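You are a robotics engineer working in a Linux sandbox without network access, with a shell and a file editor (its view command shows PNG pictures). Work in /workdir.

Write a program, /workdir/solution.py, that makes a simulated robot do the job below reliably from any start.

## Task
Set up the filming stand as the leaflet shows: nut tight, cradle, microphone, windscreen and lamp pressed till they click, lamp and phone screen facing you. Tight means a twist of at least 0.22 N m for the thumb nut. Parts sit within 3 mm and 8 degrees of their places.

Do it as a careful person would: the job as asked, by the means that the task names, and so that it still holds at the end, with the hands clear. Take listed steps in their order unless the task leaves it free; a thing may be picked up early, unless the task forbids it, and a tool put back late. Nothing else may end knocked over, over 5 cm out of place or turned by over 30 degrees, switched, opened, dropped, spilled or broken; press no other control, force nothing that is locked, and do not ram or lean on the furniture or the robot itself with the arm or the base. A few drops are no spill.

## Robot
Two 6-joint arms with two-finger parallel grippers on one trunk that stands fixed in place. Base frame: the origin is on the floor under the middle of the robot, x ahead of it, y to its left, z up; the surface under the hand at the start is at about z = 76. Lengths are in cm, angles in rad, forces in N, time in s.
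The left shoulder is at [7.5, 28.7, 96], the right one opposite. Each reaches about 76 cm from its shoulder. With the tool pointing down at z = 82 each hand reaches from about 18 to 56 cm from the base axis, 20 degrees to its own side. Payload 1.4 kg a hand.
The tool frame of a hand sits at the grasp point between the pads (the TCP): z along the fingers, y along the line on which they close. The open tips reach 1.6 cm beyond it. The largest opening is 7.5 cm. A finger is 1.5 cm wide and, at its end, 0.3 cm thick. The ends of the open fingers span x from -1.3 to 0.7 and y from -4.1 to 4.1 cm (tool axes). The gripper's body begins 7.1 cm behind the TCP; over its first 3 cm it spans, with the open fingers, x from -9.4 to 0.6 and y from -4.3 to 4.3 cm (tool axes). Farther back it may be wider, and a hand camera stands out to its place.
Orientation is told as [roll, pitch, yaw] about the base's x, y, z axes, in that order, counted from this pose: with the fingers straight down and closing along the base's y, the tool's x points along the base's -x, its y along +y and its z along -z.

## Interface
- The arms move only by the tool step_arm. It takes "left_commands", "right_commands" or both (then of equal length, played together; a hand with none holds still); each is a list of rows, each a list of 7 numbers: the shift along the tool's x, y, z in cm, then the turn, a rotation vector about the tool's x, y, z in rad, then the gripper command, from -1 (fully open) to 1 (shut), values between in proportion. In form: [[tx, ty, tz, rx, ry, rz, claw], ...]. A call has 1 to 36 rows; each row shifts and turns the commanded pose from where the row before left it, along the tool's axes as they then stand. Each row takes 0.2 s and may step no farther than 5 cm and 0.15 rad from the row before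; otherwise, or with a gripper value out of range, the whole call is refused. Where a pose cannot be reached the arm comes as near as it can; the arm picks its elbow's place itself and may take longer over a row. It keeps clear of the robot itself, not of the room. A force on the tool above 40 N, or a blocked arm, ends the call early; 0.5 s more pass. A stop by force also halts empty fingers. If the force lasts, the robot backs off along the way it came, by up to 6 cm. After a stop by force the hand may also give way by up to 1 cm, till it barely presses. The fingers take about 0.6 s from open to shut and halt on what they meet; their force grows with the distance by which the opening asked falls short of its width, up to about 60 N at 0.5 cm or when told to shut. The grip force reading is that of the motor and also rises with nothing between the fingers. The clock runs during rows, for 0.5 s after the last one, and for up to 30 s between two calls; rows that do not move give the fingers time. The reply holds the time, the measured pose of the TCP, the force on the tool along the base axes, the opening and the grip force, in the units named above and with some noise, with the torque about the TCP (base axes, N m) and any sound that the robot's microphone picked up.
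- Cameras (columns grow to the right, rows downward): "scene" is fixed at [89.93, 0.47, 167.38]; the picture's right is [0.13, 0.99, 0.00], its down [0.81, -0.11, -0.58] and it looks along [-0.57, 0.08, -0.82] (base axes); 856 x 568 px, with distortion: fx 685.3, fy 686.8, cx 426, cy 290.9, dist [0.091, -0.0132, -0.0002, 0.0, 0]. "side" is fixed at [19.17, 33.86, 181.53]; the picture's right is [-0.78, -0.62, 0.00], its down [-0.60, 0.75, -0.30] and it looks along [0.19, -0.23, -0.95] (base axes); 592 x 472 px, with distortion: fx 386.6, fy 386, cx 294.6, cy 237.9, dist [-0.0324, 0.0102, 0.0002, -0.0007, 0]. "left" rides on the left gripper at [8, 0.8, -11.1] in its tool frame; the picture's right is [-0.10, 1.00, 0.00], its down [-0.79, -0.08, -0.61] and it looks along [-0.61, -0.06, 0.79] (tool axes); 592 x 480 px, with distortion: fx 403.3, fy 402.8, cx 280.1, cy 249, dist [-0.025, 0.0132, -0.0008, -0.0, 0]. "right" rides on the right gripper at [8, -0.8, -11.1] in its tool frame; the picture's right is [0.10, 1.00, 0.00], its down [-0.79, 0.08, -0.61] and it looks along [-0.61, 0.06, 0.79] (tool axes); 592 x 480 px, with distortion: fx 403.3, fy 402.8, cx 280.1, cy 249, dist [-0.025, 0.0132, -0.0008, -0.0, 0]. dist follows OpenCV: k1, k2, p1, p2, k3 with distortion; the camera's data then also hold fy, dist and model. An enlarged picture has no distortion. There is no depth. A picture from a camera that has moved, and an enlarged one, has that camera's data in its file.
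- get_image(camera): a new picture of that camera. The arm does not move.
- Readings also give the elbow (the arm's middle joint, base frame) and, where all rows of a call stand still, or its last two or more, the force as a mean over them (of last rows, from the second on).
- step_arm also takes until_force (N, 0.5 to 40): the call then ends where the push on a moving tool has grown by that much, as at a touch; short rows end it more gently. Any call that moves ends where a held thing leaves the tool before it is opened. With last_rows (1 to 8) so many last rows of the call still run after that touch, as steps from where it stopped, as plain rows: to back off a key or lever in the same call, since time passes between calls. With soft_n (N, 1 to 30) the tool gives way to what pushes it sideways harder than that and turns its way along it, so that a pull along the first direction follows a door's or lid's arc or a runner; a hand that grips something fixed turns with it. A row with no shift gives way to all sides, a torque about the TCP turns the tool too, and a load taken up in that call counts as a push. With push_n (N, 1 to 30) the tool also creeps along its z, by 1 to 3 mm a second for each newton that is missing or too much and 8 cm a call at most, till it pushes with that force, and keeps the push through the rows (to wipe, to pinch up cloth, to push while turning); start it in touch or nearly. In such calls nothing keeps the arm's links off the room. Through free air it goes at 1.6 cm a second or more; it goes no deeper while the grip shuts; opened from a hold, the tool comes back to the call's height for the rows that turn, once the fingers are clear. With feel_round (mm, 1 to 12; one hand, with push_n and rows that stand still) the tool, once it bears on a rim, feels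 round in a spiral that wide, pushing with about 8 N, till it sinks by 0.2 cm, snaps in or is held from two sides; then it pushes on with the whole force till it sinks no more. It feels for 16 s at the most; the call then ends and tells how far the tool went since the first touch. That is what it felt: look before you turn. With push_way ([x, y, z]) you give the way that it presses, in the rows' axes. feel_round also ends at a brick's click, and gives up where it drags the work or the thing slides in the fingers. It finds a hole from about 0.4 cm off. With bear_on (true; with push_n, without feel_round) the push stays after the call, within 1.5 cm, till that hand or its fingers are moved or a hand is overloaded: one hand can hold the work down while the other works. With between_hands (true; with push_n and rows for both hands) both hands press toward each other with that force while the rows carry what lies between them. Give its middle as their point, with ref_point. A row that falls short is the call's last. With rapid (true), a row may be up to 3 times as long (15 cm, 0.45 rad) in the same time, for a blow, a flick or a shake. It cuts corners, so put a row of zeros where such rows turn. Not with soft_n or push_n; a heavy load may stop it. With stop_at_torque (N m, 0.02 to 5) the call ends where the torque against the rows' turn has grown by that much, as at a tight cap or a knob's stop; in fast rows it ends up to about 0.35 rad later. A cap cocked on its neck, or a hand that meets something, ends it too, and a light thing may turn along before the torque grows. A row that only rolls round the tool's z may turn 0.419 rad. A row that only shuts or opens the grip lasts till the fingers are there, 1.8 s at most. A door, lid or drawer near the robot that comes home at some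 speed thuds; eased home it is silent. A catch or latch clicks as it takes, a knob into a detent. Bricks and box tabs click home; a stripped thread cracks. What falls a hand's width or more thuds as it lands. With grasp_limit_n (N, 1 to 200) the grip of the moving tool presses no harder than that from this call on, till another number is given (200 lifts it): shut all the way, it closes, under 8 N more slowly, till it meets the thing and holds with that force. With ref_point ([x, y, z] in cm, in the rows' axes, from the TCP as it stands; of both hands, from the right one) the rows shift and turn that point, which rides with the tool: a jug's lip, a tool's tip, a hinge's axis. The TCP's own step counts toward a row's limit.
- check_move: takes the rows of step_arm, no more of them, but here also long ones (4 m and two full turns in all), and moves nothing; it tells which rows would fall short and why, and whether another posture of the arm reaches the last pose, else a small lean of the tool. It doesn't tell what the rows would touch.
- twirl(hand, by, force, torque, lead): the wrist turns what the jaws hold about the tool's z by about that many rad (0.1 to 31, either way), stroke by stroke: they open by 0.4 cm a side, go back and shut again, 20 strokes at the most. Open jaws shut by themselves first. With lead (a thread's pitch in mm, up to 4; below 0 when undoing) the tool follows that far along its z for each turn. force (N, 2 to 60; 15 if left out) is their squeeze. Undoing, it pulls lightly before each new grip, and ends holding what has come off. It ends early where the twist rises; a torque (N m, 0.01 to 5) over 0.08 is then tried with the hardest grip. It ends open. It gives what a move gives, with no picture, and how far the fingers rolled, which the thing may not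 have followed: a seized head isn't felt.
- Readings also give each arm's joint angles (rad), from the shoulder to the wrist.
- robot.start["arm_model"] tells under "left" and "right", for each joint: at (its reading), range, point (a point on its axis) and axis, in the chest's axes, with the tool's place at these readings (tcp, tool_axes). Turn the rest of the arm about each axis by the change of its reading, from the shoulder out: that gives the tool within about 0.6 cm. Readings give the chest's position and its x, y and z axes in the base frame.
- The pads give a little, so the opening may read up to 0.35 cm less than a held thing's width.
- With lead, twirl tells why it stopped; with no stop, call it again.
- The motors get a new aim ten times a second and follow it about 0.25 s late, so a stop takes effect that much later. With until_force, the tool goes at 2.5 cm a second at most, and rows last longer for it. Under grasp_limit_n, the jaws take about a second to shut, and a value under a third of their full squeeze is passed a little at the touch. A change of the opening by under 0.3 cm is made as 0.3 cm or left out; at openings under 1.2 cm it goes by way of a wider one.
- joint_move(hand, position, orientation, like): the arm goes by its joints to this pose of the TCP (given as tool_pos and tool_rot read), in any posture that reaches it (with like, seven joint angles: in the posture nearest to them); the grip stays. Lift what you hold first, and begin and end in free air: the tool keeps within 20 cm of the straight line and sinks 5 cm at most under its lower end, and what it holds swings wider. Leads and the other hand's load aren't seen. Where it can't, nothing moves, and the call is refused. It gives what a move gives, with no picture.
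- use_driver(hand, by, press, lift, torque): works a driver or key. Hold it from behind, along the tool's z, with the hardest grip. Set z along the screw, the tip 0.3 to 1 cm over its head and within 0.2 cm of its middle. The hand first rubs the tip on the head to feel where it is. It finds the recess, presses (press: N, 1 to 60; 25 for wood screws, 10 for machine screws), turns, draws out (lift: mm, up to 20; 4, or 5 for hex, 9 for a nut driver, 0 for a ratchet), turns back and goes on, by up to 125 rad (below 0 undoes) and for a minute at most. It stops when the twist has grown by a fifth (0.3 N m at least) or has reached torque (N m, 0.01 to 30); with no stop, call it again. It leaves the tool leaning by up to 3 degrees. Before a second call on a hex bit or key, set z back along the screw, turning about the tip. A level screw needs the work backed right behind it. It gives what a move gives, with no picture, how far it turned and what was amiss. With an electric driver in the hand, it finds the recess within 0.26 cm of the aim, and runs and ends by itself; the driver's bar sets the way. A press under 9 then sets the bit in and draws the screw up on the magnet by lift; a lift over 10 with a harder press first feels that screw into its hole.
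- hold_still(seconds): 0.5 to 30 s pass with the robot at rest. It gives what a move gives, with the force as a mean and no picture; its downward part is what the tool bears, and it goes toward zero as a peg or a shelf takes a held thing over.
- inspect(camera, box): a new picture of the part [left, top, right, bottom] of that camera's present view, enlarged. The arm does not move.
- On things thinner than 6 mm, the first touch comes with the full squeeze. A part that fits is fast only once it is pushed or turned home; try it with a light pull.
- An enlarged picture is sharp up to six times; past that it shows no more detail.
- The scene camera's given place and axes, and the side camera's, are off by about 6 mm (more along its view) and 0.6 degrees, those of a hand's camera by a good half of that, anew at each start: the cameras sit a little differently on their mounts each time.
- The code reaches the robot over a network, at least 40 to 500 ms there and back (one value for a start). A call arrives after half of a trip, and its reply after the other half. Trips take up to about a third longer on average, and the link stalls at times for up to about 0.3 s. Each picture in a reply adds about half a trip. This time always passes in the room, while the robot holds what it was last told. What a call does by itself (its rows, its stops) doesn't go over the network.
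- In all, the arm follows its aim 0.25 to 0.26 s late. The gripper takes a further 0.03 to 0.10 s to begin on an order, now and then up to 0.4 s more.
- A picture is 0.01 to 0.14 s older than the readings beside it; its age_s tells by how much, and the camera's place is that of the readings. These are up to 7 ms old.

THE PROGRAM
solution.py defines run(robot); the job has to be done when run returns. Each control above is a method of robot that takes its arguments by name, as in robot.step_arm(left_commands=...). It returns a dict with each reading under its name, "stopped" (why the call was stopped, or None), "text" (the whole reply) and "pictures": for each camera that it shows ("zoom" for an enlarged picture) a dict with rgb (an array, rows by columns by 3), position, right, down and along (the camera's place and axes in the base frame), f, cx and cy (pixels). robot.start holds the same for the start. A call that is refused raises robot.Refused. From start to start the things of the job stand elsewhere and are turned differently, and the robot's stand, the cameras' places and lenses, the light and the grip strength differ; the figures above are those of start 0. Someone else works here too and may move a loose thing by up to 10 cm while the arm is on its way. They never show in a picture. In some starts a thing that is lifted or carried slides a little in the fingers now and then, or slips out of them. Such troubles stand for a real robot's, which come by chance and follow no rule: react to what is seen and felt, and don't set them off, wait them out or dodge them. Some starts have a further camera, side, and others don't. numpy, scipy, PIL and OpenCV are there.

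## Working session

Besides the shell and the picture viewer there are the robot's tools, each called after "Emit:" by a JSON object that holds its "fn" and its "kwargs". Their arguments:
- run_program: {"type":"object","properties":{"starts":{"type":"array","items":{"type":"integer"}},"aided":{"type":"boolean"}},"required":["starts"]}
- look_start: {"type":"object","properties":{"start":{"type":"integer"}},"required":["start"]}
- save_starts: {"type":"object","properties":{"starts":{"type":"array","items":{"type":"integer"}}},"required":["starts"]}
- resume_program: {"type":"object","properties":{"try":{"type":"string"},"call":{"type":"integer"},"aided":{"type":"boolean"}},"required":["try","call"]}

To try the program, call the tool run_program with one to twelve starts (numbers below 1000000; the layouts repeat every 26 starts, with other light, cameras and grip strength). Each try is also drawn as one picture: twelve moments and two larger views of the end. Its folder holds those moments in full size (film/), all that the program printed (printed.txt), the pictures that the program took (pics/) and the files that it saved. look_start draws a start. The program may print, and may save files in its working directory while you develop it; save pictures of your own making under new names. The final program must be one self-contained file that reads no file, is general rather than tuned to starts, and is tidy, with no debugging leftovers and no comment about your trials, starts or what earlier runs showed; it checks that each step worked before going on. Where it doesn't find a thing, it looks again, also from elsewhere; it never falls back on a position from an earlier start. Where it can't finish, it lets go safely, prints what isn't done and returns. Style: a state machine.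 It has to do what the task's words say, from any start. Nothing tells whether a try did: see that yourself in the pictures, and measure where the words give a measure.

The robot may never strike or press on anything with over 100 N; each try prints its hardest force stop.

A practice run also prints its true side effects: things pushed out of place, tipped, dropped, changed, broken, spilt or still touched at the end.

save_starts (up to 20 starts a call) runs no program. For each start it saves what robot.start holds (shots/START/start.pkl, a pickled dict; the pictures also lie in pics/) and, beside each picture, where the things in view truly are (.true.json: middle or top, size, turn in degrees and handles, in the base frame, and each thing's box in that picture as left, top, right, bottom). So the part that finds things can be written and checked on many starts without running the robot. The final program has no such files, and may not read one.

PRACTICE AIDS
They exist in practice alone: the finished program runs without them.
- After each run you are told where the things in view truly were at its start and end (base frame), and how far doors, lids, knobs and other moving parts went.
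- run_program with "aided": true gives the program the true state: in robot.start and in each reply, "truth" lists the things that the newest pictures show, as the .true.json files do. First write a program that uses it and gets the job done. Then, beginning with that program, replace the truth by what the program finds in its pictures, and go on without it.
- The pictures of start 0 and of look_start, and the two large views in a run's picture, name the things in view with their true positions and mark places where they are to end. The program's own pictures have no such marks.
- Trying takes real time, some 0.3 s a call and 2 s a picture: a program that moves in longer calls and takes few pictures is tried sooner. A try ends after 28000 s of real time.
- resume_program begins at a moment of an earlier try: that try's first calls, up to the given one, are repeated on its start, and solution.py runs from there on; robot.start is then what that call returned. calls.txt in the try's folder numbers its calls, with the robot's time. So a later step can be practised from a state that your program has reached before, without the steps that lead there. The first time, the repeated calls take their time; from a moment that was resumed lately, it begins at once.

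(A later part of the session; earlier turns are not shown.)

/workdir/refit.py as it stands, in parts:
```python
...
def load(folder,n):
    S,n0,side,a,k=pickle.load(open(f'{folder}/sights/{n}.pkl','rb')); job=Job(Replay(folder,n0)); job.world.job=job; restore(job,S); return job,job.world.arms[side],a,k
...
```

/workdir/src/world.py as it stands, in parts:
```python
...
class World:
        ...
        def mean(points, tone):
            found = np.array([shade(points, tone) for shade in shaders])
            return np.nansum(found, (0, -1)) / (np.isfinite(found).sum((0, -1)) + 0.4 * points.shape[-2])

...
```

```bash
cd /workdir && sed -n '/ phone plan/,$p' runs/033_start35/log.txt | cut -c1-190 | head -150
```

```text
== 424 phone plan clock 881 real 1744 cpu 94 mem 376
  route R0.8[-0.   2.  10.1] [ 52.8 -26.   86.7] h1 l49 > [ 44.8 -10.5 105.5] h71 l50 ^ L0.8[0.  1.5 2.6] [ 42.   -3.7 104.1] h-30 l62 > [ 34.2   6.1 102. ] h-83 l48 ^ R7.2[-0.7  0.  10. ] [
== 424 phone pick clock 881 real 1746 cpu 96 mem 388
  429 see phone 0.46 [right:0.57 scene:0.74] togrip [-11.6  -0.9 -92.4]mm [-1.3  1.  -0.5]
  430 settle True in 1 err [-1.3  0.7 -0.4] 0.4deg margin 0.87
  431 see phone 0.73 [right:0.52] togrip [  1.3   0.3 -54.7]mm [-0.9  0.3 -0.5]
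  432 settle True in 1 err [ 0.6 -0.  -0.9] 0.4deg margin 1.00
  433 see phone 0.78 [right:0.43] togrip [1.2 3.1 0.3]mm [-1.5  0.2 -1. ]
  436 settle False in 3 err [ 1.6 -0.7 -0.1] 0.6deg margin 1.00
  437 grip right 0.0 40 -> 0.82 35.8
    438 push rows 3 F [-1.5 -1.1 -0.1] M [0.02 0.01 0.37] w 0.79 off [   6.9 -185.8  -75.2]
  441 see phone 0.63 [right:0.48 scene:0.66] inhand 
== 441 phone plan clock 919 real 1804 cpu 101 mem 388
  route R0.8[-0.1  1.8 10.2] [ 52.9 -25.8  90.8] h-1 l51 > [ 44.9 -10.6 105.3] h71 l50 ^ L0.8[0.  1.5 2.6] [ 42.   -3.7 104.1] h-30 l62 > [ 34.2   6.1 102. ] h-83 l48 ^ R7.2[-0.7  0.  10. ] 
== 441 phone hand_over clock 919 real 1805 cpu 102 mem 388
  446 see phone 0.57 [left:0.55 right:0.75] inhand [0.1 0.8 0.2]mm [0.7 0.1 0.2]
  447 settle True in 1 err [-0.6  0.5  1.4] 0.2deg margin 0.88
  448 see phone 0.69 [left:0.55] inhand [ 0.3 -2.  -0. ]mm [-0.6  0.5  0.7]
  449 settle True in 1 err [-0.   0.3 -0.2] 0.4deg margin 0.93
  450 see phone 0.59 [left:0.54] inhand [-0.1  0.2 -0.1]mm [ 0.1  0.1 -0.1]
  450 settle True in 0 err [-0.9 -0.  -0.7] 0.6deg margin 0.93
  451 grip left 0.0 40 -> 0.79 45.3
    452 push rows 3 F [-3.  -0.8 -2.6] M [ 0.01 -0.12  0.08] w 0.79 off [-126.    56.2  180.3]
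    453 push rows 3 F [-2.7  2.  -1.8] M [-0.01  0.14 -0.07] w 0.79 off [-125.4   56.6  181. ]
  457 see phone 0.72 [left:0.53 right:0.71] inhand [-1.6 43.7 81.1]mm [79.9 -0.3  0.3]
== 457 phone plan clock 957 real 1883 cpu 108 mem 388
  route L0.8[-0.   1.6  2.8] [ 41.8  -4.5 103.5] h-30 l62 > [ 34.3   5.9 102.1] h-83 l49 ^ R7.2[-0.7  0.  10. ] [ 36.5  -1.1 101.5] h46 l70 > [53.7 -7.5 94.1] h-1 l70 cost 10.4
== 457 phone hand_over clock 957 real 1885 cpu 110 mem 388
  463 see phone 0.76 [right:0.82 left:0.70] inhand [-0.1 -1.4  1.4]mm [-0.3  0.2  0.3]
  464 settle True in 1 err [0.8 0.2 1.2] 0.4deg margin 0.54
  465 see phone 0.84 [right:0.82] inhand [ 0.1 -0.1  0. ]mm [-0.  -0.4 -0.2]
  467 settle False in 2 err [-1.1 -1.  -1.6] 0.6deg margin 0.59
  468 see phone 0.57 [right:0.83] inhand [-2.8  1.4 -1.3]mm [ 0.5 11.2  0.8]
  471 settle False in 3 err [-0.4 -0.7 -2.2] 1.4deg margin 0.64
  472 grip right 0.0 40 -> 0.07 0.9
  !! SETBACK the fingers missed it
== 472 phone recover clock 997 real 1956 cpu 112 mem 388
  473 grip left 0.0 40 -> 0.79 45.1
   >> 474 right hand out of reach, approached as far as the arm can: row 1 (row 1: the arm can't take that pose from this posture; short by 0.0 cm and 0.052 rad)
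  !! SETBACK the right hand fell short
== 475 phone recover clock 1001 real 1965 cpu 112 mem 388
  476 grip left 0.0 40 -> 0.79 45.2
== 478 phone plan clock 1006 real 1975 cpu 113 mem 388
  route L0.8[-0.2  1.6  2.8] [ 36.7   7.7 101.6] h-74 l46 > [40.7 -3.  99.8] h-47 l87 ^ R7.2[-0.7  0.  10. ] [ 45.3  -7.  103.9] h65 l74 > [53.7 -7.5 94.1] h-1 l70 cost 12.2
== 478 phone hand_over clock 1006 real 1977 cpu 114 mem 388
  484 see phone 0.65 [right:0.00 side:0.73] inhand [ 7.1 -1.4 -0.5]mm [ -0.3 -11.5   3.8]
== 485 phone plan clock 1030 real 2020 cpu 115 mem 388
  route L0.8[-0.3  1.8  3. ] [40.1 -2.7 99.1] h-47 l86 > [ 29.    7.9 105.1] h-82 l66 ^ R7.2[-0.7  0.  10. ] [ 32.2   1.3 105.9] h49 l57 > [53.6 -7.5 94.1] h-1 l70 cost 12.1
== 485 phone hand_over clock 1030 real 2021 cpu 116 mem 388
  491 see phone 0.82 [right:0.73 left:0.63] inhand [-3.1  0.4  2.4]mm [-0.2  0.5 -4.7]
  492 settle True in 1 err [ 0.6 -0.2  1.6] 0.4deg margin 0.72
  493 see phone 0.80 [right:0.73] inhand [0.2 0.  0.1]mm [ 0.  -0.4  0.1]
  495 settle True in 2 err [-0.1 -0.  -0.7] 0.4deg margin 0.71
  496 see phone 0.81 [right:0.71] inhand [-0.   0.1  0. ]mm [ 0.2 -0.  -0.1]
  496 settle True in 0 err [-0.4  0.5 -1. ] 0.3deg margin 0.71
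  497 grip right 0.0 40 -> 7.13 35.5
    498 push rows 3 F [-0.8 -1.9 -0.9] M [ 0.04 -0.01  0.07] w 0.79 off [-272.1  160.   191.4]
    499 push rows 3 F [ 0.   0.4 -1.3] M [-0.06  0.01  0.  ] w 7.13 off [-272.6  160.4  192. ]
  503 see phone 0.80 [right:0.72 left:0.66] inhand [ -1.1 -71.7 -16.3]mm [-46.9 -46.6 -80.8]
== 503 phone plan clock 1066 real 2092 cpu 120 mem 388
  route R7.2[-0.7 -0.   9.9] [ 32.4   1.1 106.2] h49 l54 > [53.7 -7.5 93.9] h-1 l71 cost 2.6
== 503 phone seat clock 1066 real 2093 cpu 120 mem 388
  511 see phone 0.59 [right:0.00 left:0.74 scene:0.70] inhand [-1.6  0.4 -0.7]mm [0.2 0.2 0.2] toseat [-6.3 -0.5 57.1]mm [0.2 1.  0.6] sd [0.32 0.47 0.39]
  514 settle False in 3 err [2.1 1.6 1.1] 0.5deg margin 0.79
  517 see phone 0.54 [right:0.00 left:0.65 scene:0.63] inhand [ 0.1  0.  -0.1]mm [-0.  -0.1 -0.1] toseat [ 2.4  0.1 31.2]mm [-0.3 -0.3  0.2] sd [0.3  0.49 0.4 ]
  519 settle False in 2 err [ 2.1 -0.3  0.7] 0.8deg margin 0.78
    520 push rows 7 F [0.3 0.1 1.5] M [-0.09  0.07 -0.02] w 7.13 off [ 7.1  1.6 30.3]
    521 push rows 20 F [ 0.7 -0.3  0.1] M [ 0.08 -0.15  0.03] w 7.13 off [-2.8 -1.9 20.2]
    522 push rows 7 F [-0.5 -0.8  0.2] M [0.   0.01 0.  ] w 7.13 off [-0.9 -0.8  6.2]
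    523 push rows 4 F [-0.6 -0.4  0.7] M [-0.07  0.21  0.05] w 7.13 off [ 2.8 -2.3  5.3]
    524 push rows 20 F [-0.7 -1.8  0.4] M [ 0.05 -0.05  0.03] w 7.13 off [ 0.4 -0.8  4.6]
    525 push rows 20 F [-1.  -0.4  1.6] M [ 0.02 -0.11  0.03] w 7.13 off [-0.8 -0.5  3.6]
    526 push rows 2 F [-1.2 -0.8 -0.4] M [ 0.11 -0.15 -0.1 ] w 7.13 off [ 1.4 -2.7  4.8]
  527 see phone 0.79 [right:0.06] inhand [0.6 0.  0. ]mm [ 0.  -0.3 -0.1] toseat [ 2.  -2.6  4.8]mm [-0.2 -0.3 -0.6] sd [2.05 1.53 1.07]
== 527 phone release clock 1119 real 2247 cpu 125 mem 388
    528 push rows 3 F [-1.3 -0.8 -0.5] M [ 0.07 -0.07 -0.01] w 7.13 off [ 1.6 -2.6  4.4]
  531 see phone 0.89 [right:0.00] toseat [ 0.2 -0.4  0.2]mm [-0.1 -2.6 -0.4] sd [0.83 0.8  0.57]
== 531 lamp plan clock 1125 real 2263 cpu 125 mem 388
  route L2.5[-1.2 -3.5 17.1] [51.9 32.4 94.7] h-16 l80 > [ 53.4   2.5 102.9] h-16 l80 cost 4.1
== 531 lamp pick clock 1125 real 2265 cpu 127 mem 388
  536 see lamp 0.66 [left:0.00 scene:0.64] togrip [ -2.8 -17.5 -57.7]mm [0.  0.8 0.6]
  537 settle True in 1 err [-0.2 -1.   1.2] 0.3deg margin 0.59
  538 see lamp 0.75 [left:0.00] togrip [ -1.2  -0.5 -29.7]mm [ 0.3  0.4 -0.1]
  539 settle True in 1 err [-1.2 -0.2  1.4] 0.2deg margin 0.57
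  540 see lamp 0.68 [left:0.00] togrip [-0.1 -1.2 -1.8]mm [0.4 0.2 0.1]
  541 settle True in 1 err [-0.   0.4  0.1] 0.5deg margin 0.57
  542 grip left 0.0 50 -> 2.3 45.1
    543 push rows 3 F [-1.5  0.7 -0.7] M [-0.07  0.14  0.15] w 2.3 off [ -8.4 299.9 -79.3]
  546 see lamp 0.62 [left:0.00 scene:0.54] inhand 
== 546 lamp plan clock 1158 real 2320 cpu 129 mem 388
  route L2.5[-1.6 -3.5 17.1] [52.2 32.6 99.5] h-16 l80 > [ 53.    2.5 102.9] h-13 l79 cost 3.8
== 546 lamp seat clock 1158 real 2320 cpu 129 mem 388
  553 see lamp 0.59 [left:0.00 right:0.80 scene:0.70] inhand [-0.9  0.9  0. ]mm [ 0.5  0.3 -0.1] toseat [-3.4 -4.  49.3]mm [-0.1  0.8 -1. ] sd [0.31 0.5  0.27]
  556 settle True in 3 err [ 0.5 -0.3  0.4] 0.7deg margin 0.85
  559 see lamp 0.59 [left:0.00 right:0.78 scene:0.69] inhand [-0.2 -0.3 -0. ]mm [-0.1  0.1  0.1] toseat [ 1.2 -0.7 25.3]mm [-0.2 -0.5  0.4] sd [0.29 0.47 0.25]
  560 settle True in 1 err [ 0.4  0.  -0.3] 0.5deg margin 0.85
    561 push rows 7 F [-1.4  0.7  2.1] M [0.27 0.27 0.03] w 2.23 off [ 4.1  0.7 19.3]
    562 push rows 20 F [-0.5  0.5 -1.4] M [-0.17 -0.15 -0.04] w 2.26 off [-4.2  2.   8.2]
    563 push rows 2 F [ 0.1 -0.3 -0.3] M [-0.08  0.04 -0.03] w 2.26 off [-3.4  1.4  4.9]
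  566 see lamp 0.61 [left:0.00 right:0.76 scene:0.67] inhand [ 3.2 -0.2  0. ]mm [-0.  -0.9 -0.1] toseat [0.  0.8 5.2]mm [ 0.4 -0.3 -0.2] sd [0.28 0.46 0.25]
== 566 lamp press clock 1194 real 2412 cpu 137 mem 388
    567 push rows 3 F [ 1.3 -0.1  5.8] M [ 0.04  0.04 -0.04] w 2.26 off [-1.4 -0.4 -1.9]
    568 push rows 3 F [ 2.6 -2.2  4.1] M [-0.18 -0.45 -0.14] w 2.26 off [-1.8  0.2 -2.6]
    569 push rows 3 F [ 1.6 -0.4  6.1] M [-0.09 -0.42 -0.15] w 2.26 off [-4.5 -0.2 -5.4]
    570 push rows 3 F [ 2.4 -1.4  9. ] M [-0.05 -0.6  -0.17] w 2.26 off [-5.3  1.2 -6.8]
    571 push rows 3 F [ 2.9 -1.3 12.2] M [ 0.13 -0.52 -0.15] w 2.26 off [-6.2  1.6 -8.9]
    572 push rows 3 F [ 4.  -2.2 13.4] M [ 0.1  -0.77 -0.17] w 2.26 off [-10.2  -0.5 -13. ]
   >> 573 heard: snap
   >> 573 stopped in row 4 (left hand): the arm was blocked; the commanded pose is now the measured one
  !! SETBACK stopped in row 4 (left hand): the arm was blocked; the commanded pose is now the measured one
== 574 lamp recover clock 1210 real 2460 cpu 137 mem 388
  575 grip left 0.0 50 -> 2.23 41.9
    578 push rows 20 F [-5.8  3.2 -5.8] M [-0.41 -0.17  0.1 ] w 2.21 off [1.6 3.  2.7]
    580 push rows 20 F [-4.7  2.6 -8.6] M [-0.55 -0.07  0.25] w 2.21 off [-0.3  3.4  4.7]
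  !! SETBACK it is stuck
== 582 lamp recover clock 1238 real 2545 cpu 137 mem 388
  583 grip left 0.0 50 -> 2.3 45.2
== 583 lamp plan clock 1239 real 2549 cpu 137 mem 388
  route L2.5[-1.7 -3.4 17.2] [ 52.7   2.8 103.7] h-12 l73 > [ 53.    2.6 103. ] h-12 l78 cost 5.3
== 583 lamp seat clock 1239 real 2550 cpu 137 mem 388
  591 see lamp 0.41 [left:0.00 right:0.60 scene:0.48] inhand [23.2 -8.3  1.3]mm [-3.4 -8.   4.3] toseat [-0.4 -0.2  7.5]mm [-1.  -0.8 -0.6] sd [0.33 0.66 0.33]
  594 settle False in 3 err [-17.1   3.9 -16.7] 4.1deg margin 0.76
  597 see lamp 0.50 [left:0.00 right:0.57 scene:0.54] inhand [12.2 -2.3 -0.4]mm [-0.9 -3.9  3.4] toseat [-0.6 -1.6  5.9]mm [-0.   0.1  0.5] sd [0.34 0.66 0.29]
  599 settle False in 2 err [-14.5   2.1 -16.2] 3.3deg margin 0.75
   >> 600 stopped in row 5 (left hand): the held thing left the tool; the commanded pose is now the measured one
  !! SETBACK stopped in row 5 (left hand): the held thing left the tool; the commanded pose is now the measured one
== 601 lamp recover clock 1273 real 2655 cpu 145 mem 388
  602 grip left 0.0 50 -> 0.0 0.1
    603 push rows 3 F [ 0.   0.5 -1.8] M [-0.05  0.02 -0.01] w 0.0 off [ 34.5 -16.2 152.5]
== 603 lamp plan clock 1276 real 2658 cpu 145 mem 388
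== 603 lamp search clock 1276 real 2658 cpu 145 mem 388
  closer lamp [(0.49, [53.0, 7.0, 95.0]), (0.31, [53.0, 7.0, 96.0]), (0.17, [54.0, 7.0, 110.0]), (0.17, [51.0, 9.0, 79.0])] -> 0.67
  find lam 0.67 [52.6  6.7 95.4] up[-0. -0.  1.]
== 613 lamp plan clock 1287 real 2692 cpu 156 mem 388
  route L2.0[-0.   0.5 18.1] [ 52.6   7.3 103.9] h-77 l60 > [ 52.5   7.3 103.9] h-77 l60 cost 3.4
== 613 lamp pick clock 1287 real 2692 cpu 157 mem 388
  617 see lamp 0.52 [left:0.00 scene:0.67] togrip [ -59.9   17.4 -109.3]mm [-5.9 -0.7 12.3]
  619 settle False in 2 err [ 6.8 -1.2 10.9] 4.6deg margin 0.40
  620 see lamp 0.71 [left:0.00] togrip [-10.8   6.5 -54.3]mm [-1.5 -1.2  3.7]
  622 settle False in 2 err [ 3.5 -1.4  7.7] 2.3deg margin 0.45
  623 see lamp 0.78 [left:0.00] togrip [-7.8  3.2 -2.5]mm [-1.6 -1.1  1.7]
  626 settle False in 3 err [2.3 2.  3. ] 1.3deg margin 0.44
  627 grip left 0.0 50 -> 2.16 46.6
    628 push rows 3 F [-2.4  0.8 -2.6] M [-0.06 -0.14  0.26] w 2.16 off [-0.2 -6.2  1.2]
    631 push rows 20 F [-4.9 -0.1 -9.1] M [ 0.01 -0.32  0.2 ] w 2.16 off [-1.5 -1.9  4.1]
    633 push rows 20 F [ -4.8  -0.5 -14.6] M [ 0.09 -0.44  0.25] w 2.16 off [-3.3  1.5  6.4]
   >> 635 heard: pop
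  637 see lamp 0.62 [left:0.00 scene:0.54] inhand 
== 637 lamp plan clock 1358 real 2831 cpu 160 mem 388
  route L2.0[ 0.1  0.8 18.7] [ 52.2   7.2 116.5] h-73 l69 > [ 52.6   7.6 104.5] h-76 l56 cost 2.9
```

```bash
cd /workdir && for f in runs/0[23]*/log.txt; do awk -v f=$f '/^== /{s=$0} /SETBACK.*left the tool/{print f, "|", s, "|", substr($0,14,40); p=6} p>0&&/push rows|find /{print "      ", substr($0,1,140)} p>0{p--}' $f; done | cut -c1-170; cat lags.py | head -30
```

```text
runs/027_start3/log.txt | == 113 nut seat clock 257 real 1018 cpu 183 | stopped in row 6 (right hand): the held 
         find [0.62 0.59 0.69 0.68] nut 0.64 [55.7 -5.5]
runs/029_start10/log.txt | == 137 nut tighten clock 229 real 359 cpu 34 mem 324 | stopped in row 3 (left hand): the held t
runs/029_start10/log.txt | == 303 nut seat clock 593 real 975 cpu 50 mem 324 | stopped in row 5 (right hand): the held 
         find [0.43 0.42 0.55 0.48] nut 0.15 [60.5  0.4]
runs/029_start11/log.txt | == 291 cradle set_down clock 542 real 819 cpu 52 mem 324 | stopped in row 8 (left hand): the held t
         find [0.61 0.61 0.68 0.62] cra 0.48 [39.5 -8.3]
runs/029_start11/log.txt | == 345 cradle seat clock 642 real 966 cpu 77 mem 324 | stopped in row 10 (left hand): the held 
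         find [0.62 0.6  0.66 0.62] cra 0.35 [ 49.4 -14.6]
runs/029_start2/log.txt | == 105 nut tighten clock 160 real 241 cpu 28 mem 325 | stopped in row 15 (left hand): the held 
runs/029_start2/log.txt | == 220 nut tighten clock 432 real 648 cpu 33 mem 325 | stopped in row 24 (left hand): the held 
runs/029_start3/log.txt | == 104 nut pick clock 160 real 250 cpu 28 mem 324 | stopped in row 7 (right hand): the held 
         find [0.61 0.59 0.68 0.68] nut 0.51 [56.7 -8.6]
runs/029_start4/log.txt | == 580 lamp seat clock 1066 real 1792 cpu 103 mem 326 | stopped in row 16 (left hand): the held 
         find [0.43 0.66 0.14 0.29] lam 0.12 [54.   8.8]
runs/029_start6/log.txt | == 878 lamp seat clock 1751 real 3154 cpu 199 mem 323 | stopped in row 18 (right hand): the held
         find [0.12 0.1  0.09 0.11] lam 0.11 [50.1 -5.5]
runs/029_start7/log.txt | == 497 lamp seat clock 917 real 1503 cpu 105 mem 327 | stopped in row 14 (left hand): the held 
         find [0.61 0.58 0.14 0.33] lam 0.10 [62.8 25.1]
runs/029_start8/log.txt | == 412 phone seat clock 791 real 1203 cpu 92 mem 317 | stopped in row 19 (left hand): the held 
         find [0.11 0.14 0.15 0.12] pho 0.14 [40.4 -4.1]
runs/031_start15/log.txt | == 279 cradle pick clock 551 real 1149 cpu 55 mem 316 | stopped in row 8 (right hand): the held 
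runs/031_start15/log.txt | == 338 cradle seat clock 660 real 1320 cpu 84 mem 316 | stopped in row 19 (left hand): the held 
runs/031_start9/log.txt | == 841 lamp seat clock 1544 real 3507 cpu 193 mem 391 | stopped in row 5 (right hand): the held 
           873 push rows 3 F [-1.1  0.4 -0.8] M [ 0.01  0.   -0.04] w 0.0 off [ 45.3  21.3 223.7]
runs/031_start9/log.txt | == 929 lamp hand_over clock 1729 real 4009 cpu 246 mem 455 | stopped in row 17 (left hand): the held 
           933 push rows 3 F [-0.1  0.8  0.2] M [-0.02 -0.04  0.02] w 0.03 off [-139.3 -485.2  216.5]
runs/033_start18/log.txt | == 43 remote seat clock 92 real 176 cpu 27 mem 378 | stopped in row 13 (right hand): the held
runs/033_start20/log.txt | == 61 bar pick clock 106 real 204 cpu 27 mem 317 | stopped in row 7 (right hand): the held 
           79 push rows 3 F [0.3 0.4 0.2] M [ 0.03 -0.02  0.  ] w 0.0 off [-193.1   18.   -20.9]
runs/033_start23/log.txt | == 309 cradle seat clock 642 real 1203 cpu 79 mem 381 | stopped in row 5 (left hand): the held t
runs/033_start29/log.txt | == 285 cradle set_down clock 653 real 1257 cpu 61 mem 318 | stopped in row 5 (right hand): the held 
runs/033_start35/log.txt | == 583 lamp seat clock 1239 real 2550 cpu 137 mem 388 | stopped in row 5 (left hand): the held t
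           603 push rows 3 F [ 0.   0.5 -1.8] M [-0.05  0.02 -0.01] w 0.0 off [ 34.5 -16.2 152.5]
import pickle,sys,numpy as np
np.set_printoptions(precision=1,suppress=True,linewidth=200)
run,a,b=sys.argv[1],int(sys.argv[2]),int(sys.argv[3])
f=open(f'runs/{run}/lags.pkl','rb')
while True:
    try: d=pickle.load(f)
    except EOFError: break
    if a<=d['n']<=b: print(d['n'],d['side'][0],int(d['loaded']),'short',np.degrees(d['target'][-1]-d['q']),'cmd-q',np.degrees(d['cmd']-d['q']),'F',d['F'])
```

```bash
cd /workdir && sed -n '/ windscreen seat/,/ lamp plan/p' runs/033_start29/log.txt | sed 's/ sd \[.*//' | cut -c1-170 | head -120
```

```text
== 420 windscreen seat clock 953 real 1831 cpu 114 mem 318
  424 see windscreen 0.80 [left:0.66 scene:0.72] inhand [-0.3 -0.3  0.2]mm [0.  0.2 1.1] toseat [ 6.8 21.  58.2]mm [ 4.1 -1.4  1.1]
  427 settle False in 3 err [ 4.9 -2.5 10.1] 2.0deg margin 0.28
  429 see windscreen 0.87 [left:0.66 scene:0.74] inhand [0.1 0.1 0.1]mm [0.2 0.  0.3] toseat [ 1.5  6.9 36. ]mm [ 1.9 -0.4  0.2]
  431 settle False in 2 err [-1.8  2.8 -0.4] 1.1deg margin 0.27
    432 push rows 7 F [ 4.  -1.4  0.3] M [-0.01  0.05  0.03] w 3.2 off [-0.5  0.  12.8]
    433 push rows 3 F [-3.2  2.4 -1. ] M [-0.05  0.01  0.  ] w 3.2 off [ 0.9 -0.1 15.3]
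    434 push rows 20 F [ 1.4 -0.9  3.3] M [0.03 0.02 0.  ] w 3.2 off [ 1.2  3.3 21. ]
    435 push rows 20 F [ 2.7 -0.7  0.8] M [-0.02 -0.01  0.05] w 3.2 off [-0.4 -0.9 11.2]
    436 push rows 2 F [ 4.3 -1.4 -1.1] M [-0.01  0.   -0.01] w 3.2 off [-0.4 -0.5  9.4]
  439 see windscreen 0.88 [left:0.68 right:0.68 scene:0.75] inhand [-0.1 -0.  -0.1]mm [-0.4  0.4  0.1] toseat [-0.5 -0.2  9.9]mm [-0.2  0.5  0.4]
== 439 windscreen press clock 995 real 1940 cpu 119 mem 318
   >> 440 heard: snap
    440 push rows 3 F [ 2.7 -2.   5.3] M [0.13 0.   0.01] w 3.2 off [-0.  -0.5 -0.8]
   >> 441 heard: pop
    441 push rows 6 F [-1.2  0.1  0.1] M [-0.01  0.01  0.01] w 3.2 off [-2.6  1.6  2.9]
  443 see windscreen 0.83 [left:0.67 right:0.49] inhand [ 0.  -0.   0.2]mm [ 0.1  0.  -0.1] toseat [-0.1  0.5  3.7]mm [0.1 0.5 0.6]
  !! SETBACK it did not click
== 443 windscreen recover clock 1002 real 1962 cpu 120 mem 318
  444 grip left 0.0 12 -> 3.2 13.9
== 445 windscreen plan clock 1010 real 1977 cpu 120 mem 318
  route L3.4[-0.2 -0.5  2.2] [49.9 11.3 95.7] h-20 l12 > [49.4 11.4 90. ] h-22 l11 cost 2.5
== 445 windscreen seat clock 1010 real 1977 cpu 120 mem 318
  451 see windscreen 0.79 [left:0.60 right:0.49] inhand [-0.   0.1 -0.2]mm [-0.1  0.1  0.6] toseat [ 1.9  3.8 56.7]mm [ 1.2 -0.1  0.9]
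  454 settle False in 3 err [ 0.9 -0.6  2.5] 1.2deg margin 0.33
  457 see windscreen 0.84 [left:0.61 right:0.48 scene:0.65] inhand [-0.1  0.2 -0.1]mm [0.1 0.3 0. ] toseat [-0.5  2.3 28.9]mm [1.3 0.3 0. ]
  459 settle False in 2 err [ 3.6 -2.5  7.5] 1.8deg margin 0.33
  462 settle False in 3 err [-0.8  1.2 -1.6] 0.7deg margin 0.31
  465 see windscreen 0.86 [left:0.62 right:0.49 scene:0.64] inhand [ 0.1 -0.  -0.1]mm [-0.1 -0.1 -0.2] toseat [-1.1 -0.8 23.8]mm [-0.1  0.6 -0. ]
  467 settle False in 2 err [-0.8  0.6 -0.7] 0.4deg margin 0.32
    468 push rows 7 F [ 3.8 -1.1  0.1] M [0.04 0.02 0.  ] w 3.2 off [-1.4  0.4  8. ]
    469 push rows 1 F [ 4.4 -1.2  1.4] M [0.03 0.02 0.03] w 3.2 off [ 1.  -0.2  7.2]
  472 see windscreen 0.86 [left:0.65 right:0.61 scene:0.73] inhand [ 0.1  0.  -0.1]mm [-0.  -0.2  0.5] toseat [0.2 0.  7.1]mm [ 0.1 -0.1  0.6]
== 472 windscreen press clock 1048 real 2074 cpu 128 mem 318
    473 push rows 3 F [-1.   0.   5.8] M [ 0.01 -0.01  0.02] w 3.2 off [-0.5 -1.3 -0. ]
    474 push rows 3 F [-1.9  1.1  7.3] M [-0.01  0.    0.02] w 3.2 off [-0.3 -1.5 -1.5]
    475 push rows 3 F [-2.4  1.9  9.6] M [ 0.02 -0.03 -0.02] w 3.2 off [-0.7 -1.4 -1.9]
   >> 476 heard: snap
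    476 push rows 3 F [-3.  -0.1 11.5] M [ 0.09 -0.1   0.  ] w 3.2 off [ 0.  -1.9 -7.6]
    477 push rows 6 F [ 1.4 -0.8 -0.1] M [0.06 0.01 0.03] w 3.17 off [-0.1 -0.8 -3.9]
== 477 windscreen release clock 1061 real 2106 cpu 128 mem 318
  481 see windscreen 0.78 [left:0.71 right:0.68] toseat [ 0.2 -0.   0.5]mm [ 0.3  0.5 -0.4]
== 481 phone plan clock 1065 real 2114 cpu 129 mem 318
  route R0.8[-0.   0.4 12.5] [ 49.9 -31.3  89.2] h2 l10 > [29.6 -9.9 96.4] h39 l60 ^ L7.2[-0.7  0.   7.1] [33.7 -6.9 94.4] h-105 l36 > [ 49.4 -12.8  91.3] h-0 l89 cost 14
== 481 phone pick clock 1065 real 2116 cpu 131 mem 318
  486 see phone 0.51 [right:0.59 scene:0.28] togrip [  2.9  -2.7 -94.6]mm [-0.6 -0.4  1.3]
  487 settle True in 1 err [-0.5 -0.6  0.6] 0.5deg margin 0.23
  488 see phone 0.54 [right:0.57] togrip [  0.6  -0.1 -49.1]mm [-0.4 -0.1 -0.5]
  490 settle True in 2 err [-0.8 -0.8 -1.1] 0.1deg margin 0.40
  491 see phone 0.65 [right:0.49] togrip [-0.7  1.8  1. ]mm [ 0.3  0.1 -1.4]
  493 settle True in 2 err [ 0.6  0.3 -0.5] 0.3deg margin 0.39
  494 grip right 0.0 40 -> 0.79 44.2
    495 push rows 3 F [-3.1 -0.3 -1.3] M [-0.01 -0.03  0.  ] w 0.79 off [   2.2 -185.7  -73.7]
  498 see phone 0.60 [right:0.56 scene:0.26] inhand 
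== 498 phone plan clock 1109 real 2174 cpu 136 mem 318
  route R0.8[-0.1  0.3 12.5] [ 50.4 -30.9  93.1] h2 l9 > [29.5 -9.8 96.4] h39 l59 ^ L7.2[-0.7  0.   7.1] [33.7 -6.9 94.4] h-105 l36 > [ 49.4 -12.7  91.3] h-0 l89 cost 13.
== 498 phone hand_over clock 1109 real 2175 cpu 137 mem 318
  504 see phone 0.39 [left:0.53 scene:0.69] inhand [ 2.6 -0.5  0.2]mm [-0.6 -1.   0.7]
  506 settle False in 2 err [ -5.2   6.8 -13.3] 2.1deg margin 0.38
  507 see phone 0.73 [left:0.43] inhand [3.  0.3 1. ]mm [-0.1 -0.2 -1.3]
  509 settle False in 2 err [-0.7  8.4 -3. ] 0.9deg margin 0.40
  510 see phone 0.47 [left:0.47] inhand [ 5.8  3.5 -0.8]mm [ 1.8 -2.7 -0.4]
  513 settle False in 3 err [ 0.2  4.2 -3.6] 1.1deg margin 0.36
  514 grip left 0.0 40 -> 0.0 29.2
  !! SETBACK the fingers missed it
== 514 phone recover clock 1154 real 2255 cpu 140 mem 318
  515 grip right 0.0 40 -> 0.79 44.5
== 517 phone plan clock 1160 real 2265 cpu 140 mem 318
  route R0.8[-0.4  0.2 12.5] [ 29.  -10.9  95.9] h37 l57 > [ 39.4  -0.9 105.6] h87 l43 ^ L0.8[-0.   1.6  2.6] [ 39.2   8.  101. ] h-65 l60 > [ 37.1  -6.6 100. ] h-70 l82 
== 517 phone hand_over clock 1160 real 2266 cpu 142 mem 318
  524 see phone 0.55 [left:0.59 right:0.60] inhand [-10.   -2.   -1.2]mm [-1.2  3.2  0.4]
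== 525 phone plan clock 1193 real 2327 cpu 144 mem 318
  route R0.8[-0.1  0.1 12.7] [ 39.5  -0.9 105.4] h87 l42 > [ 34.7  -8.5 108.6] h36 l74 ^ L7.2[-0.7  0.   7.1] [ 39.5  -5.5 108. ] h-81 l32 > [ 49.3 -12.8  91.3] h-0 l89 c
== 525 phone hand_over clock 1193 real 2328 cpu 146 mem 318
  532 see phone 0.55 [left:0.54 scene:0.77] inhand [ 0.8 -1.8  1.1]mm [-0.9 -0.5  0.8]
  534 settle False in 2 err [-0.1 -0.6  2.8] 0.8deg margin 0.25
  535 see phone 0.80 [left:0.62] inhand [-0.4 -0.1 -0. ]mm [-0.   0.3  0.2]
  537 settle False in 2 err [-3.   0.6  2.9] 0.1deg margin 0.30
  538 see phone 0.78 [left:0.61] inhand [7.1 1.3 0.4]mm [ 0.6 -1.3  0.1]
  541 settle False in 3 err [-0.7 -1.1 -3.7] 0.8deg margin 0.28
  542 grip left 0.0 40 -> 7.13 34.9
    543 push rows 3 F [ 0.2  0.7 -0.7] M [-0.01  0.01 -0.05] w 0.79 off [-45.2  97.1 209.4]
    544 push rows 3 F [ 0.4  1.  -1.6] M [ 0.04 -0.01  0.03] w 7.13 off [-45.2  96.8 209.6]
  548 see phone 0.68 [left:0.56 right:0.66] inhand [ -4.6  70.  111.6]mm [ 62.5  63.2 -74.4]
== 548 phone plan clock 1250 real 2433 cpu 150 mem 318
  route L7.2[-0.3  0.   7. ] [ 39.4  -6.1 107. ] h-84 l33 > [ 49.7 -12.7  91.2] h-1 l90 cost 2.8
== 548 phone seat clock 1250 real 2433 cpu 150 mem 318
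  556 see phone 0.61 [left:0.00 right:0.70 side:0.81] inhand [0.5 0.1 0.1]mm [-0.2 -0.3  0.1] toseat [ 3.8  1.5 61.3]mm [ 1.3 -2.1 -0. ]
  559 settle False in 3 err [-0.9 -2.5 -1.3] 1.3deg margin 0.37
  562 see phone 0.59 [left:0.74 right:0.69 side:0.77] inhand [-1.1  0.5 -0.1]mm [0.2 0.4 0.3] toseat [-2.2 -1.8 27.5]mm [ 0.1  1.2 -0.6]
  564 settle False in 2 err [-0.5 -1.5  1.7] 0.7deg margin 0.36
    565 push rows 7 F [ 1.4 -0.5  0.3] M [-0.02 -0.02  0.01] w 7.13 off [ 0.8 -2.1 24.9]
    566 push rows 20 F [ 1.3 -1.9 -2.8] M [-0.03 -0.05  0.05] w 7.13 off [1.4 6.  7. ]
    567 push rows 5 F [-1.   1.2 -0.1] M [0.17 0.07 0.  ] w 7.13 off [0.8 1.8 1.8]
    568 push rows 20 F [ 1.6 -4.   0.3] M [ 0.14 -0.02  0.01] w 7.13 off [3.4 4.3 1.5]
    569 push rows 20 F [ 0.5 -1.5  1.5] M [ 0.14  0.02 -0.01] w 7.13 off [2.  2.9 0.6]
    570 push rows 2 F [-1.2  2.2  0.8] M [ 0.08 -0.04 -0.03] w 7.13 off [1.1 1.4 1.6]
  571 see phone 0.82 [left:0.56] inhand [-0.1  0.1  0.3]mm [ 0.   0.1 -0.2] toseat [ 1.3 -0.3  2.6]mm [-0.1  0.1 -0.2]
== 571 phone release clock 1314 real 2586 cpu 156 mem 318
    572 push rows 3 F [0.4 1.3 0.6] M [ 0.1  -0.07 -0.06] w 7.13 off [ 1.1 -0.3  2.1]
  575 see phone 0.66 [left:0.41] toseat [-0.4 -0.2 -0.2]mm [ 0.4  0.  -0.5]
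== 575 lamp plan clock 1320 real 2603 cpu 156 mem 318
```

```bash
cd /workdir && cat > lags.py <<'EOF'
import pickle,sys,numpy as np
np.set_printoptions(precision=1,suppress=True,linewidth=200)
run,a,b=sys.argv[1],int(sys.argv[2]),int(sys.argv[3])
f=open(f'runs/{run}/lags.pkl','rb')
s=lambda v,p=1:' '.join(f'{x:{p+4}.{p}f}' for x in np.degrees(v))
while True:
    try: d=pickle.load(f)
    except EOFError: break
    if a<=d['n']<=b: print(d['n'],d['side'][0],int(d['loaded']),'ask',s(d['target'][-1]-d['before']),'| short',s(d['target'][-1]-d['q']),'| cmd-q',s(d['cmd']-d['q']),'| fr',s(d['lag'][1:4].ravel()))
EOF
python3 lags.py 033_start29 420 441; python3 lags.py 033_start29 500 513
```

```text
422 l 0 ask  23.9  46.6 -102.7  47.3  -9.9 -67.6 | short   0.4  -5.9  13.0  -2.5   0.2   0.3 | cmd-q  -0.1  -6.6  14.7  -2.3  -0.3  -0.0 | fr  -2.4   0.6   3.1   0.4  -1.2   0.3
425 l 0 ask   0.2  -7.9  22.4 -10.2  -0.6  -0.9 | short  -0.2  -1.5   4.0  -2.0   0.0   0.2 | cmd-q   0.2  -4.4   7.5  -3.5  -0.3   0.2 | fr  -3.0   0.9   3.8   0.7  -1.9   0.6
426 l 0 ask  -0.1  -2.1   5.4  -2.7   0.1   0.5 | short   0.3  -0.4   3.1  -1.2  -0.1  -0.9 | cmd-q  -0.2  -4.4   7.6  -3.7   0.3   0.8 | fr  -3.2   1.0   4.2   0.8  -2.3   0.8
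427 l 0 ask   0.3  -0.5   3.3  -1.3  -0.1  -0.8 | short  -0.1   0.8   0.8   0.4  -0.1   0.2 | cmd-q   0.3  -3.4   5.9  -2.8  -0.4   0.2 | fr  -2.9   0.9   4.5   0.9  -2.2   0.8
430 l 0 ask   0.0   0.1   2.3  -0.5  -0.4  -0.1 | short  -0.0   0.0   0.6   0.6  -0.1   0.1 | cmd-q   0.4  -2.0   6.0  -2.3  -0.4   0.2 | fr  -2.9   0.9   4.7   1.0  -2.0   0.7
431 l 0 ask  -0.0   0.1   0.5   0.7  -0.1   0.1 | short   0.3  -0.7   1.1  -1.4   0.2  -0.2 | cmd-q  -0.1  -2.7   6.8  -2.7  -0.2   0.8 | fr  -3.2   0.7   5.1   1.0  -2.5   0.4
432 l 1 ask   0.3  -1.4   5.9  -5.5   0.2  -0.2 | short  -0.0   1.0  -1.0   0.7  -0.2   0.1 | cmd-q   0.4  -3.0   5.0  -2.2   0.1   0.2 | fr  -3.2   0.7   5.1   1.0  -2.5   0.4
433 l 1 ask  -0.0   1.0  -0.4   0.1  -0.2   0.2 | short  -0.1   0.7   0.5  -0.6  -0.0  -0.3 | cmd-q   0.3  -1.7   4.6  -2.7  -0.3   0.7 | fr  -3.2   0.7   5.1   1.0  -2.5   0.4
434 l 1 ask  -0.1   1.0  -1.9   1.5   0.0  -0.3 | short  -0.0   0.6   0.2   0.5  -0.1  -0.0 | cmd-q   0.4  -2.7   6.6  -2.3  -0.4   0.0 | fr  -3.2   0.7   5.1   1.0  -2.5   0.4
435 l 1 ask  -0.0   0.9  -1.7   2.0  -0.1  -0.0 | short   0.0  -0.8  -0.7   0.6   0.1   0.1 | cmd-q   0.4  -3.4   6.1  -2.0  -0.2   0.2 | fr  -3.2   0.7   5.1   1.0  -2.5   0.4
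436 l 1 ask   0.0  -1.4   3.4  -3.0   0.1   0.1 | short  -0.0   0.2   0.1  -0.3  -0.2  -0.2 | cmd-q   0.4  -3.7   6.2  -3.2   0.2   0.7 | fr  -3.2   0.7   5.1   1.0  -2.5   0.4
440 l 1 ask   0.0  -0.2   2.6  -2.4   0.0   0.0 | short  -0.1   0.7  -1.5   1.2  -0.2  -0.0 | cmd-q   0.3  -1.2   5.7  -1.4   0.0   0.7 | fr  -3.2   0.7   5.1   1.0  -2.5   0.4
441 l 1 ask  -0.1   0.7  -1.5   1.2  -0.2  -0.0 | short   0.3  -0.2   0.9  -0.7  -0.0  -0.1 | cmd-q  -0.1  -2.3   5.2  -2.7  -0.4   0.6 | fr  -3.2   0.7   5.1   1.0  -2.5   0.4
500 r 0 ask  58.2 -78.0 108.3 -81.2  16.2 -98.3 | short   0.0   0.6   0.5  -1.1   0.0   0.1 | cmd-q   0.4  -0.6   0.3  -3.4   1.0  -0.8 | fr   0.2   0.5   0.1   0.7  -0.6   0.5
502 l 0 ask  67.8  51.0 -46.8 -10.7 -20.4 -62.4 | short   1.4   1.3  -3.5   1.0  -0.0   2.0 | cmd-q   1.0  -1.0   1.8  -1.2  -0.4   0.8 | fr  -1.7   0.5   4.6   0.3  -1.2   0.1
505 l 0 ask   3.0   2.1   5.9 -11.0  -1.0   5.0 | short   0.2   0.7  -2.5  -0.2  -0.4   0.9 | cmd-q   0.9  -0.5   2.4  -1.5  -0.8   1.7 | fr  -1.3   0.5   4.0   0.1  -1.3   0.1
506 l 0 ask   0.2   0.7  -2.6  -0.1  -0.3   0.8 | short   0.2  -0.1  -2.1   0.1   0.3   0.2 | cmd-q   1.1  -0.9   1.7  -1.5  -0.5   1.8 | fr  -1.3   0.5   3.6   0.4  -1.3   0.1
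508 l 0 ask   2.3   3.2  -2.5  -2.3   0.8   1.8 | short   0.7   0.9  -1.4  -1.0  -0.1  -0.3 | cmd-q   1.5   0.1   1.8  -2.5   0.0   1.4 | fr  -1.0   0.6   3.2   0.6  -1.8   0.2
509 l 0 ask   0.7   0.9  -1.4  -1.0  -0.1  -0.3 | short   0.5   0.7  -1.3  -0.5  -0.3   0.8 | cmd-q   1.7   0.3   1.3  -2.5  -0.9   0.8 | fr  -0.7   0.6   2.8   0.7  -2.0   0.2
511 l 0 ask  -0.7   1.8  -2.0   0.3  -3.6  -2.8 | short   0.8   0.3  -0.7  -0.8  -0.4   0.2 | cmd-q   0.8   0.1   1.5  -2.6  -1.0   0.7 | fr  -0.6   0.6   2.6   0.7  -2.4   0.1
512 l 0 ask   0.8   0.3  -0.7  -0.7  -0.3   0.2 | short   0.4   0.1  -0.5  -0.6  -0.2  -0.3 | cmd-q   1.9   0.3   1.4  -3.1  -1.0   1.4 | fr  -0.6   0.6   2.4   0.7  -2.5   0.2
513 l 0 ask   0.4   0.2  -0.5  -0.6  -0.1  -0.3 | short   0.3  -0.1  -0.3  -0.4  -0.3  -0.2 | cmd-q   2.0   0.1   1.4  -3.2  -1.3   0.4 | fr  -0.6   0.6   2.4   0.8  -2.6   0.3
```

```bash
cd /workdir && sed -n '/^class Chain/,$p' src/kin.py; cat > t21.py <<'EOF'
import pickle,sys,glob,numpy as np
np.set_printoptions(precision=1,suppress=True,linewidth=200)
D=[]
for p in glob.glob('runs/03[13]*/lags.pkl'):
    f=open(p,'rb')
    while True:
        try: d=pickle.load(f)
        except EOFError: break
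        if not d['loaded']: D.append((p[5:-9],d['n'],d['side'],np.degrees(d['q']),np.degrees(d['cmd']-d['q'])))
q=np.array([d[3] for d in D]); e=np.array([d[4] for d in D])
for lo in range(int(q[:,2].min())//5*5,int(q[:,2].max()),10):
    m=(q[:,2]>=lo)&(q[:,2]<lo+10)
    if m.any(): print(lo,m.sum(),e[m].mean(0),e[m].std(0),np.abs(e[m]).max(0))
for d in sorted(D,key=lambda d:-abs(d[4][2]))[:25]: print(*d)
EOF
python3 t21.py; sed -n '420,428p' runs/033_start29/calls.txt | cut -c1-200
```

```text
class Chain:
    """Kinematics of one arm, from the robot's own arm model."""
    USED = [0, 1, 3, 4, 5, 6]

    def __init__(self, model, chest):
        self.zero = np.array(model['at'])[self.USED]
        self.limits = np.array(model['range'])[self.USED]
        self.points = np.array(model['point'])[self.USED] + chest
        self.axes = unit(np.array(model['axis'])[self.USED])
        u, _, vt = np.linalg.svd(np.array(model['tool_axes']).T)
        self.tool = pose(np.array(model['tcp']) + chest, u @ vt)
        a, b = self.axes[4:]
        self.wrist = self.points[4] + a * np.linalg.lstsq(np.c_[a, -b], self.points[5] - self.points[4], rcond=None)[0][0]

    def links(self, q):
        """The motion of each link from the model's posture."""
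        R = rot((q - self.zero)[..., None] * self.axes)
        links = pose(self.points - (R @ self.points[..., None])[..., 0], R)
        for k in range(1, 6):
            links[..., k, :, :] = links[..., k - 1, :, :] @ links[..., k, :, :]
        return links

    def forward(self, q):
        return self.links(q)[..., 5, :, :] @ self.tool

    def twists(self, q):
        """The tool's twist for each joint's turn, as columns."""
        links = self.links(q)
        axes = (links[..., :3, :3] @ self.axes[..., None])[..., 0]
        points = (links[..., :3, :3] @ self.points[..., None])[..., 0] + links[..., :3, 3]
        return np.concatenate([np.cross(points, axes), axes], -1).swapaxes(-1, -2)

    def inverse(self, T):
        """Joint angles for a tool pose, elbow up; the elbow comes out straight where it is out of reach."""
        p, w = self.points, self.axes
        radial = np.cross(w[1], Z)
        flat = lambda v: v @ radial - 1j * v[..., 2]
        motion = T @ inv(self.tool)
        wrist = apply(motion, self.wrist) - p[0]
        swing = wrap(np.arctan2(wrist[..., 1], wrist[..., 0]) - math.atan2(radial[1], radial[0]))
        back = rot(-swing[..., None] * Z)
        wrist, R = (back @ wrist[..., None])[..., 0] + p[0], back @ motion[..., :3, :3]
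        pitch = np.angle(flat(R @ w[5]) / flat(w[5]))
        reach = flat(wrist - p[1]) - flat(self.wrist - p[3]) * np.exp(1j * pitch)
        upper, fore = flat(p[2] - p[1]), flat(p[3] - p[2])
        cosine = (abs(reach) ** 2 - abs(upper) ** 2 - abs(fore) ** 2) / (2 * abs(upper * fore))
        elbow = np.arccos(np.clip(cosine, -1, 1)) - np.angle(fore / upper)
        shoulder = np.angle(reach / (upper + fore * np.exp(1j * elbow)))
        R = rot(-pitch[..., None] * w[1]) @ R
        yaw = np.arctan2(R @ w[5] @ np.cross(w[4], w[5]), R @ w[5] @ w[5])
        spun = rot(-yaw[..., None] * w[4]) @ R @ w[4]
        roll = np.arctan2(spun @ np.cross(w[5], w[4]), spun @ w[4])
        q = self.zero + np.stack([swing * w[0][2], shoulder, elbow, pitch - shoulder - elbow, yaw, roll], -1)
        return self.limits.mean(1) + wrap(q - self.limits.mean(1))

    def margin(self, q):
        """How far the joints keep from their ends, the elbow from straight and the wrist from its lock (rad)."""
        room = np.minimum(q - self.limits[:, 0], self.limits[:, 1] - q) - [0, 0, 0, 0, 0.2, 0]
        return np.minimum(room.min(-1), 0.6 * (q[..., 2] - 0.25))
20 14 [ 0.2 -1.1  2.2 -1.1 -0.4  0.1] [0.2 1.8 4.1 1.2 0.7 0.3] [ 0.4  6.6 14.7  3.5  1.8  0.6]
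30 118 [ 0.2 -0.1 -0.6  0.1 -0.1  0. ] [0.2 1.3 2.1 1.1 0.6 0.5] [0.7 4.8 8.3 3.8 2.5 3.8]
40 263 [ 0.1  0.1 -0.5  0.  -0.1  0.1] [0.3 1.4 1.9 1.1 0.8 0.5] [1.2 4.4 7.6 3.7 3.2 2.8]
50 521 [ 0.1  0.3 -0.6  0.2 -0.1  0.1] [0.3 1.1 1.1 0.8 0.8 0.6] [1.2 5.7 5.5 4.3 5.8 3.2]
60 303 [ 0.1 -0.1 -0.3 -0.3 -0.  -0. ] [0.3 1.1 1.  0.9 0.5 0.5] [0.9 6.2 4.3 4.5 1.8 3.1]
70 273 [ 0.1 -0.2 -0.2 -0.4  0.  -0. ] [0.3 1.  0.9 0.9 0.5 0.5] [1.1 2.7 3.  3.9 1.5 2.6]
80 403 [ 0.1 -0.2 -0.  -0.2 -0.   0.1] [0.4 0.8 0.8 0.8 0.6 0.6] [2.  2.2 2.8 4.4 2.3 3.3]
90 441 [ 0.1 -0.4  0.2 -0.5  0.1  0.2] [0.3 0.8 0.7 0.8 0.5 0.4] [1.2 2.4 2.8 4.5 1.6 1.5]
100 366 [-0.  -0.5 -0.4 -1.4  0.1 -0.1] [0.4 1.7 1.5 3.2 0.7 0.9] [ 1.5  7.1  6.5 16.8  3.3  5.7]
110 672 [ 0.1 -0.3 -0.  -0.8  0.2 -0.1] [0.5 0.9 0.8 1.6 0.6 0.6] [ 2.6  6.   4.9 10.7  3.1  4.1]
120 378 [ 0.1 -0.   0.1 -0.5 -0.1  0.1] [0.4 0.8 0.8 0.9 0.6 0.4] [2.1 2.  3.2 5.6 3.8 1.4]
130 270 [ 0.2  0.2  0.1 -1.4  0.   0.4] [0.4 0.9 0.7 2.2 0.8 0.9] [3.4 2.4 2.6 9.  7.2 7.6]
140 121 [ 0.2  0.1  0.1 -0.7  0.1  0.2] [0.5 0.7 0.8 1.2 0.5 0.6] [2.2 2.2 2.4 7.1 2.2 2.7]
150 11 [ 0.5  0.2  0.4 -0.7  0.4  0.3] [0.9 0.8 0.9 1.1 0.9 0.8] [3.  1.9 1.8 2.9 2.9 2.8]
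160 4 [ 1.1 -0.2 -0.7 -2.6  1.8  0.1] [1.1 0.7 1.3 0.8 1.  1.1] [2.4 1.1 2.7 3.4 2.8 1.5]
033_start29 422 left [24.1 57.9 20.8 83.2 91.3  3.8] [-0.1 -6.6 14.7 -2.3 -0.3 -0. ]
033_start29 446 left [24.2 51.3 34.1 79.4 90.5  2.7] [-0.1 -4.8  8.3 -3.8 -0.5  0.1]
033_start29 445 left [24.3 51.4 33.9 79.5 90.8  3.3] [-0.1 -3.4  8.1 -3.8 -0.3  0.6]
033_start29 426 left [24.2 49.8 41.5 73.5 90.9  4. ] [-0.2 -4.4  7.6 -3.7  0.3  0.8]
033_start29 425 left [24.5 51.5 39.2 74.9 90.7  2.7] [ 0.2 -4.4  7.5 -3.5 -0.3  0.2]
033_start29 479 left [24.2 49.  33.1 83.9 90.2  1.5] [ 0.  -3.3  6.9 -3.1 -0.3  0.2]
033_start29 431 left [24.3 49.3 45.2 72.8 90.3  3.1] [-0.1 -2.7  6.8 -2.7 -0.2  0.8]
031_start9 870 right [ 31.4  18.5 103.4 -10.6  85.   91.2] [ -0.4  -7.1  -6.5 -16.4  -0.2   2.1]
031_start9 869 right [ 31.3  18.6 103.5 -11.1  84.9  91. ] [ -1.   -6.9  -6.4 -13.7   0.1   0.9]
031_start9 865 right [ 32.4  19.5 107.4 -20.4  88.3  92.7] [ -0.6  -6.6  -6.1 -16.8   3.    2. ]
031_start9 862 right [ 32.4  18.7 104.  -12.1  89.8  92.9] [ -0.7  -7.   -6.1 -12.3   1.7   0.5]
033_start29 430 left [24.6 48.5 45.8 70.7 90.5  2.8] [ 0.4 -2.   6.  -2.3 -0.4  0.2]
033_start29 452 left [23.7 47.3 48.5 70.  90.   2. ] [-0.1 -3.6  5.9 -2.9 -0.6 -0.1]
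031_start9 864 right [ 32.4  19.7 107.3 -20.3  88.3  92.7] [ -1.1  -3.8  -5.9 -16.4   0.8   1.9]
033_start29 462 left [24.4 47.7 48.4 70.1 90.3  1.7] [ 0.4 -3.6  5.9 -3.   0.   0.7]
033_start29 427 left [24.5 48.5 44.  71.8 90.8  3. ] [ 0.3 -3.4  5.9 -2.8 -0.4  0.2]
033_start29 467 left [24.4 47.5 48.7 69.8 90.2  1.8] [ 0.3 -3.3  5.8 -2.3  0.   0.6]
033_start29 460 left [24.1 47.2 47.3 69.9 89.6  1.7] [ 0.  -2.2  5.7 -2.3 -0.6  0.8]
033_start29 461 left [24.4 47.6 48.6 70.2 89.4  1.7] [ 0.4 -2.2  5.7 -2.4 -0.4  0.8]
031_start9 856 right [ 33.   21.6 109.5 -29.   91.6  93.3] [ -0.7  -5.3  -5.6 -14.4   3.3   0.3]
033_start29 459 left [24.4 46.6 48.5 69.  89.8  1.6] [ 0.5 -2.4  5.6 -2.5 -0.4  0.2]
031_start9 906 left [ 16.   41.7  40.6  68.2  42.  -55.1] [-0.8 -3.4 -5.6 -0.2 -3.2  2. ]
031_start9 860 right [ 32.2  20.4 107.3 -21.8  88.5  93.2] [ -1.1  -6.4  -5.5 -11.3   0.9   0.4]
033_start29 466 left [24.4 47.6 47.8 69.5 89.9  1.8] [ 0.4 -3.4  5.5 -2.4 -0.4  0.7]
031_start9 855 right [ 33.   21.7 109.6 -29.   91.5  93.3] [ -0.7  -2.8  -5.5 -13.9   3.1   0.4]
420 953.9 s inspect
421 963.5 s step_arm
422 965.3 s step_arm
423 965.7 s get_image
424 967.1 s inspect
425 970.6 s step_arm
426 972.1 s step_arm
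427 973.8 s step_arm
428 974.2 s get_image
```

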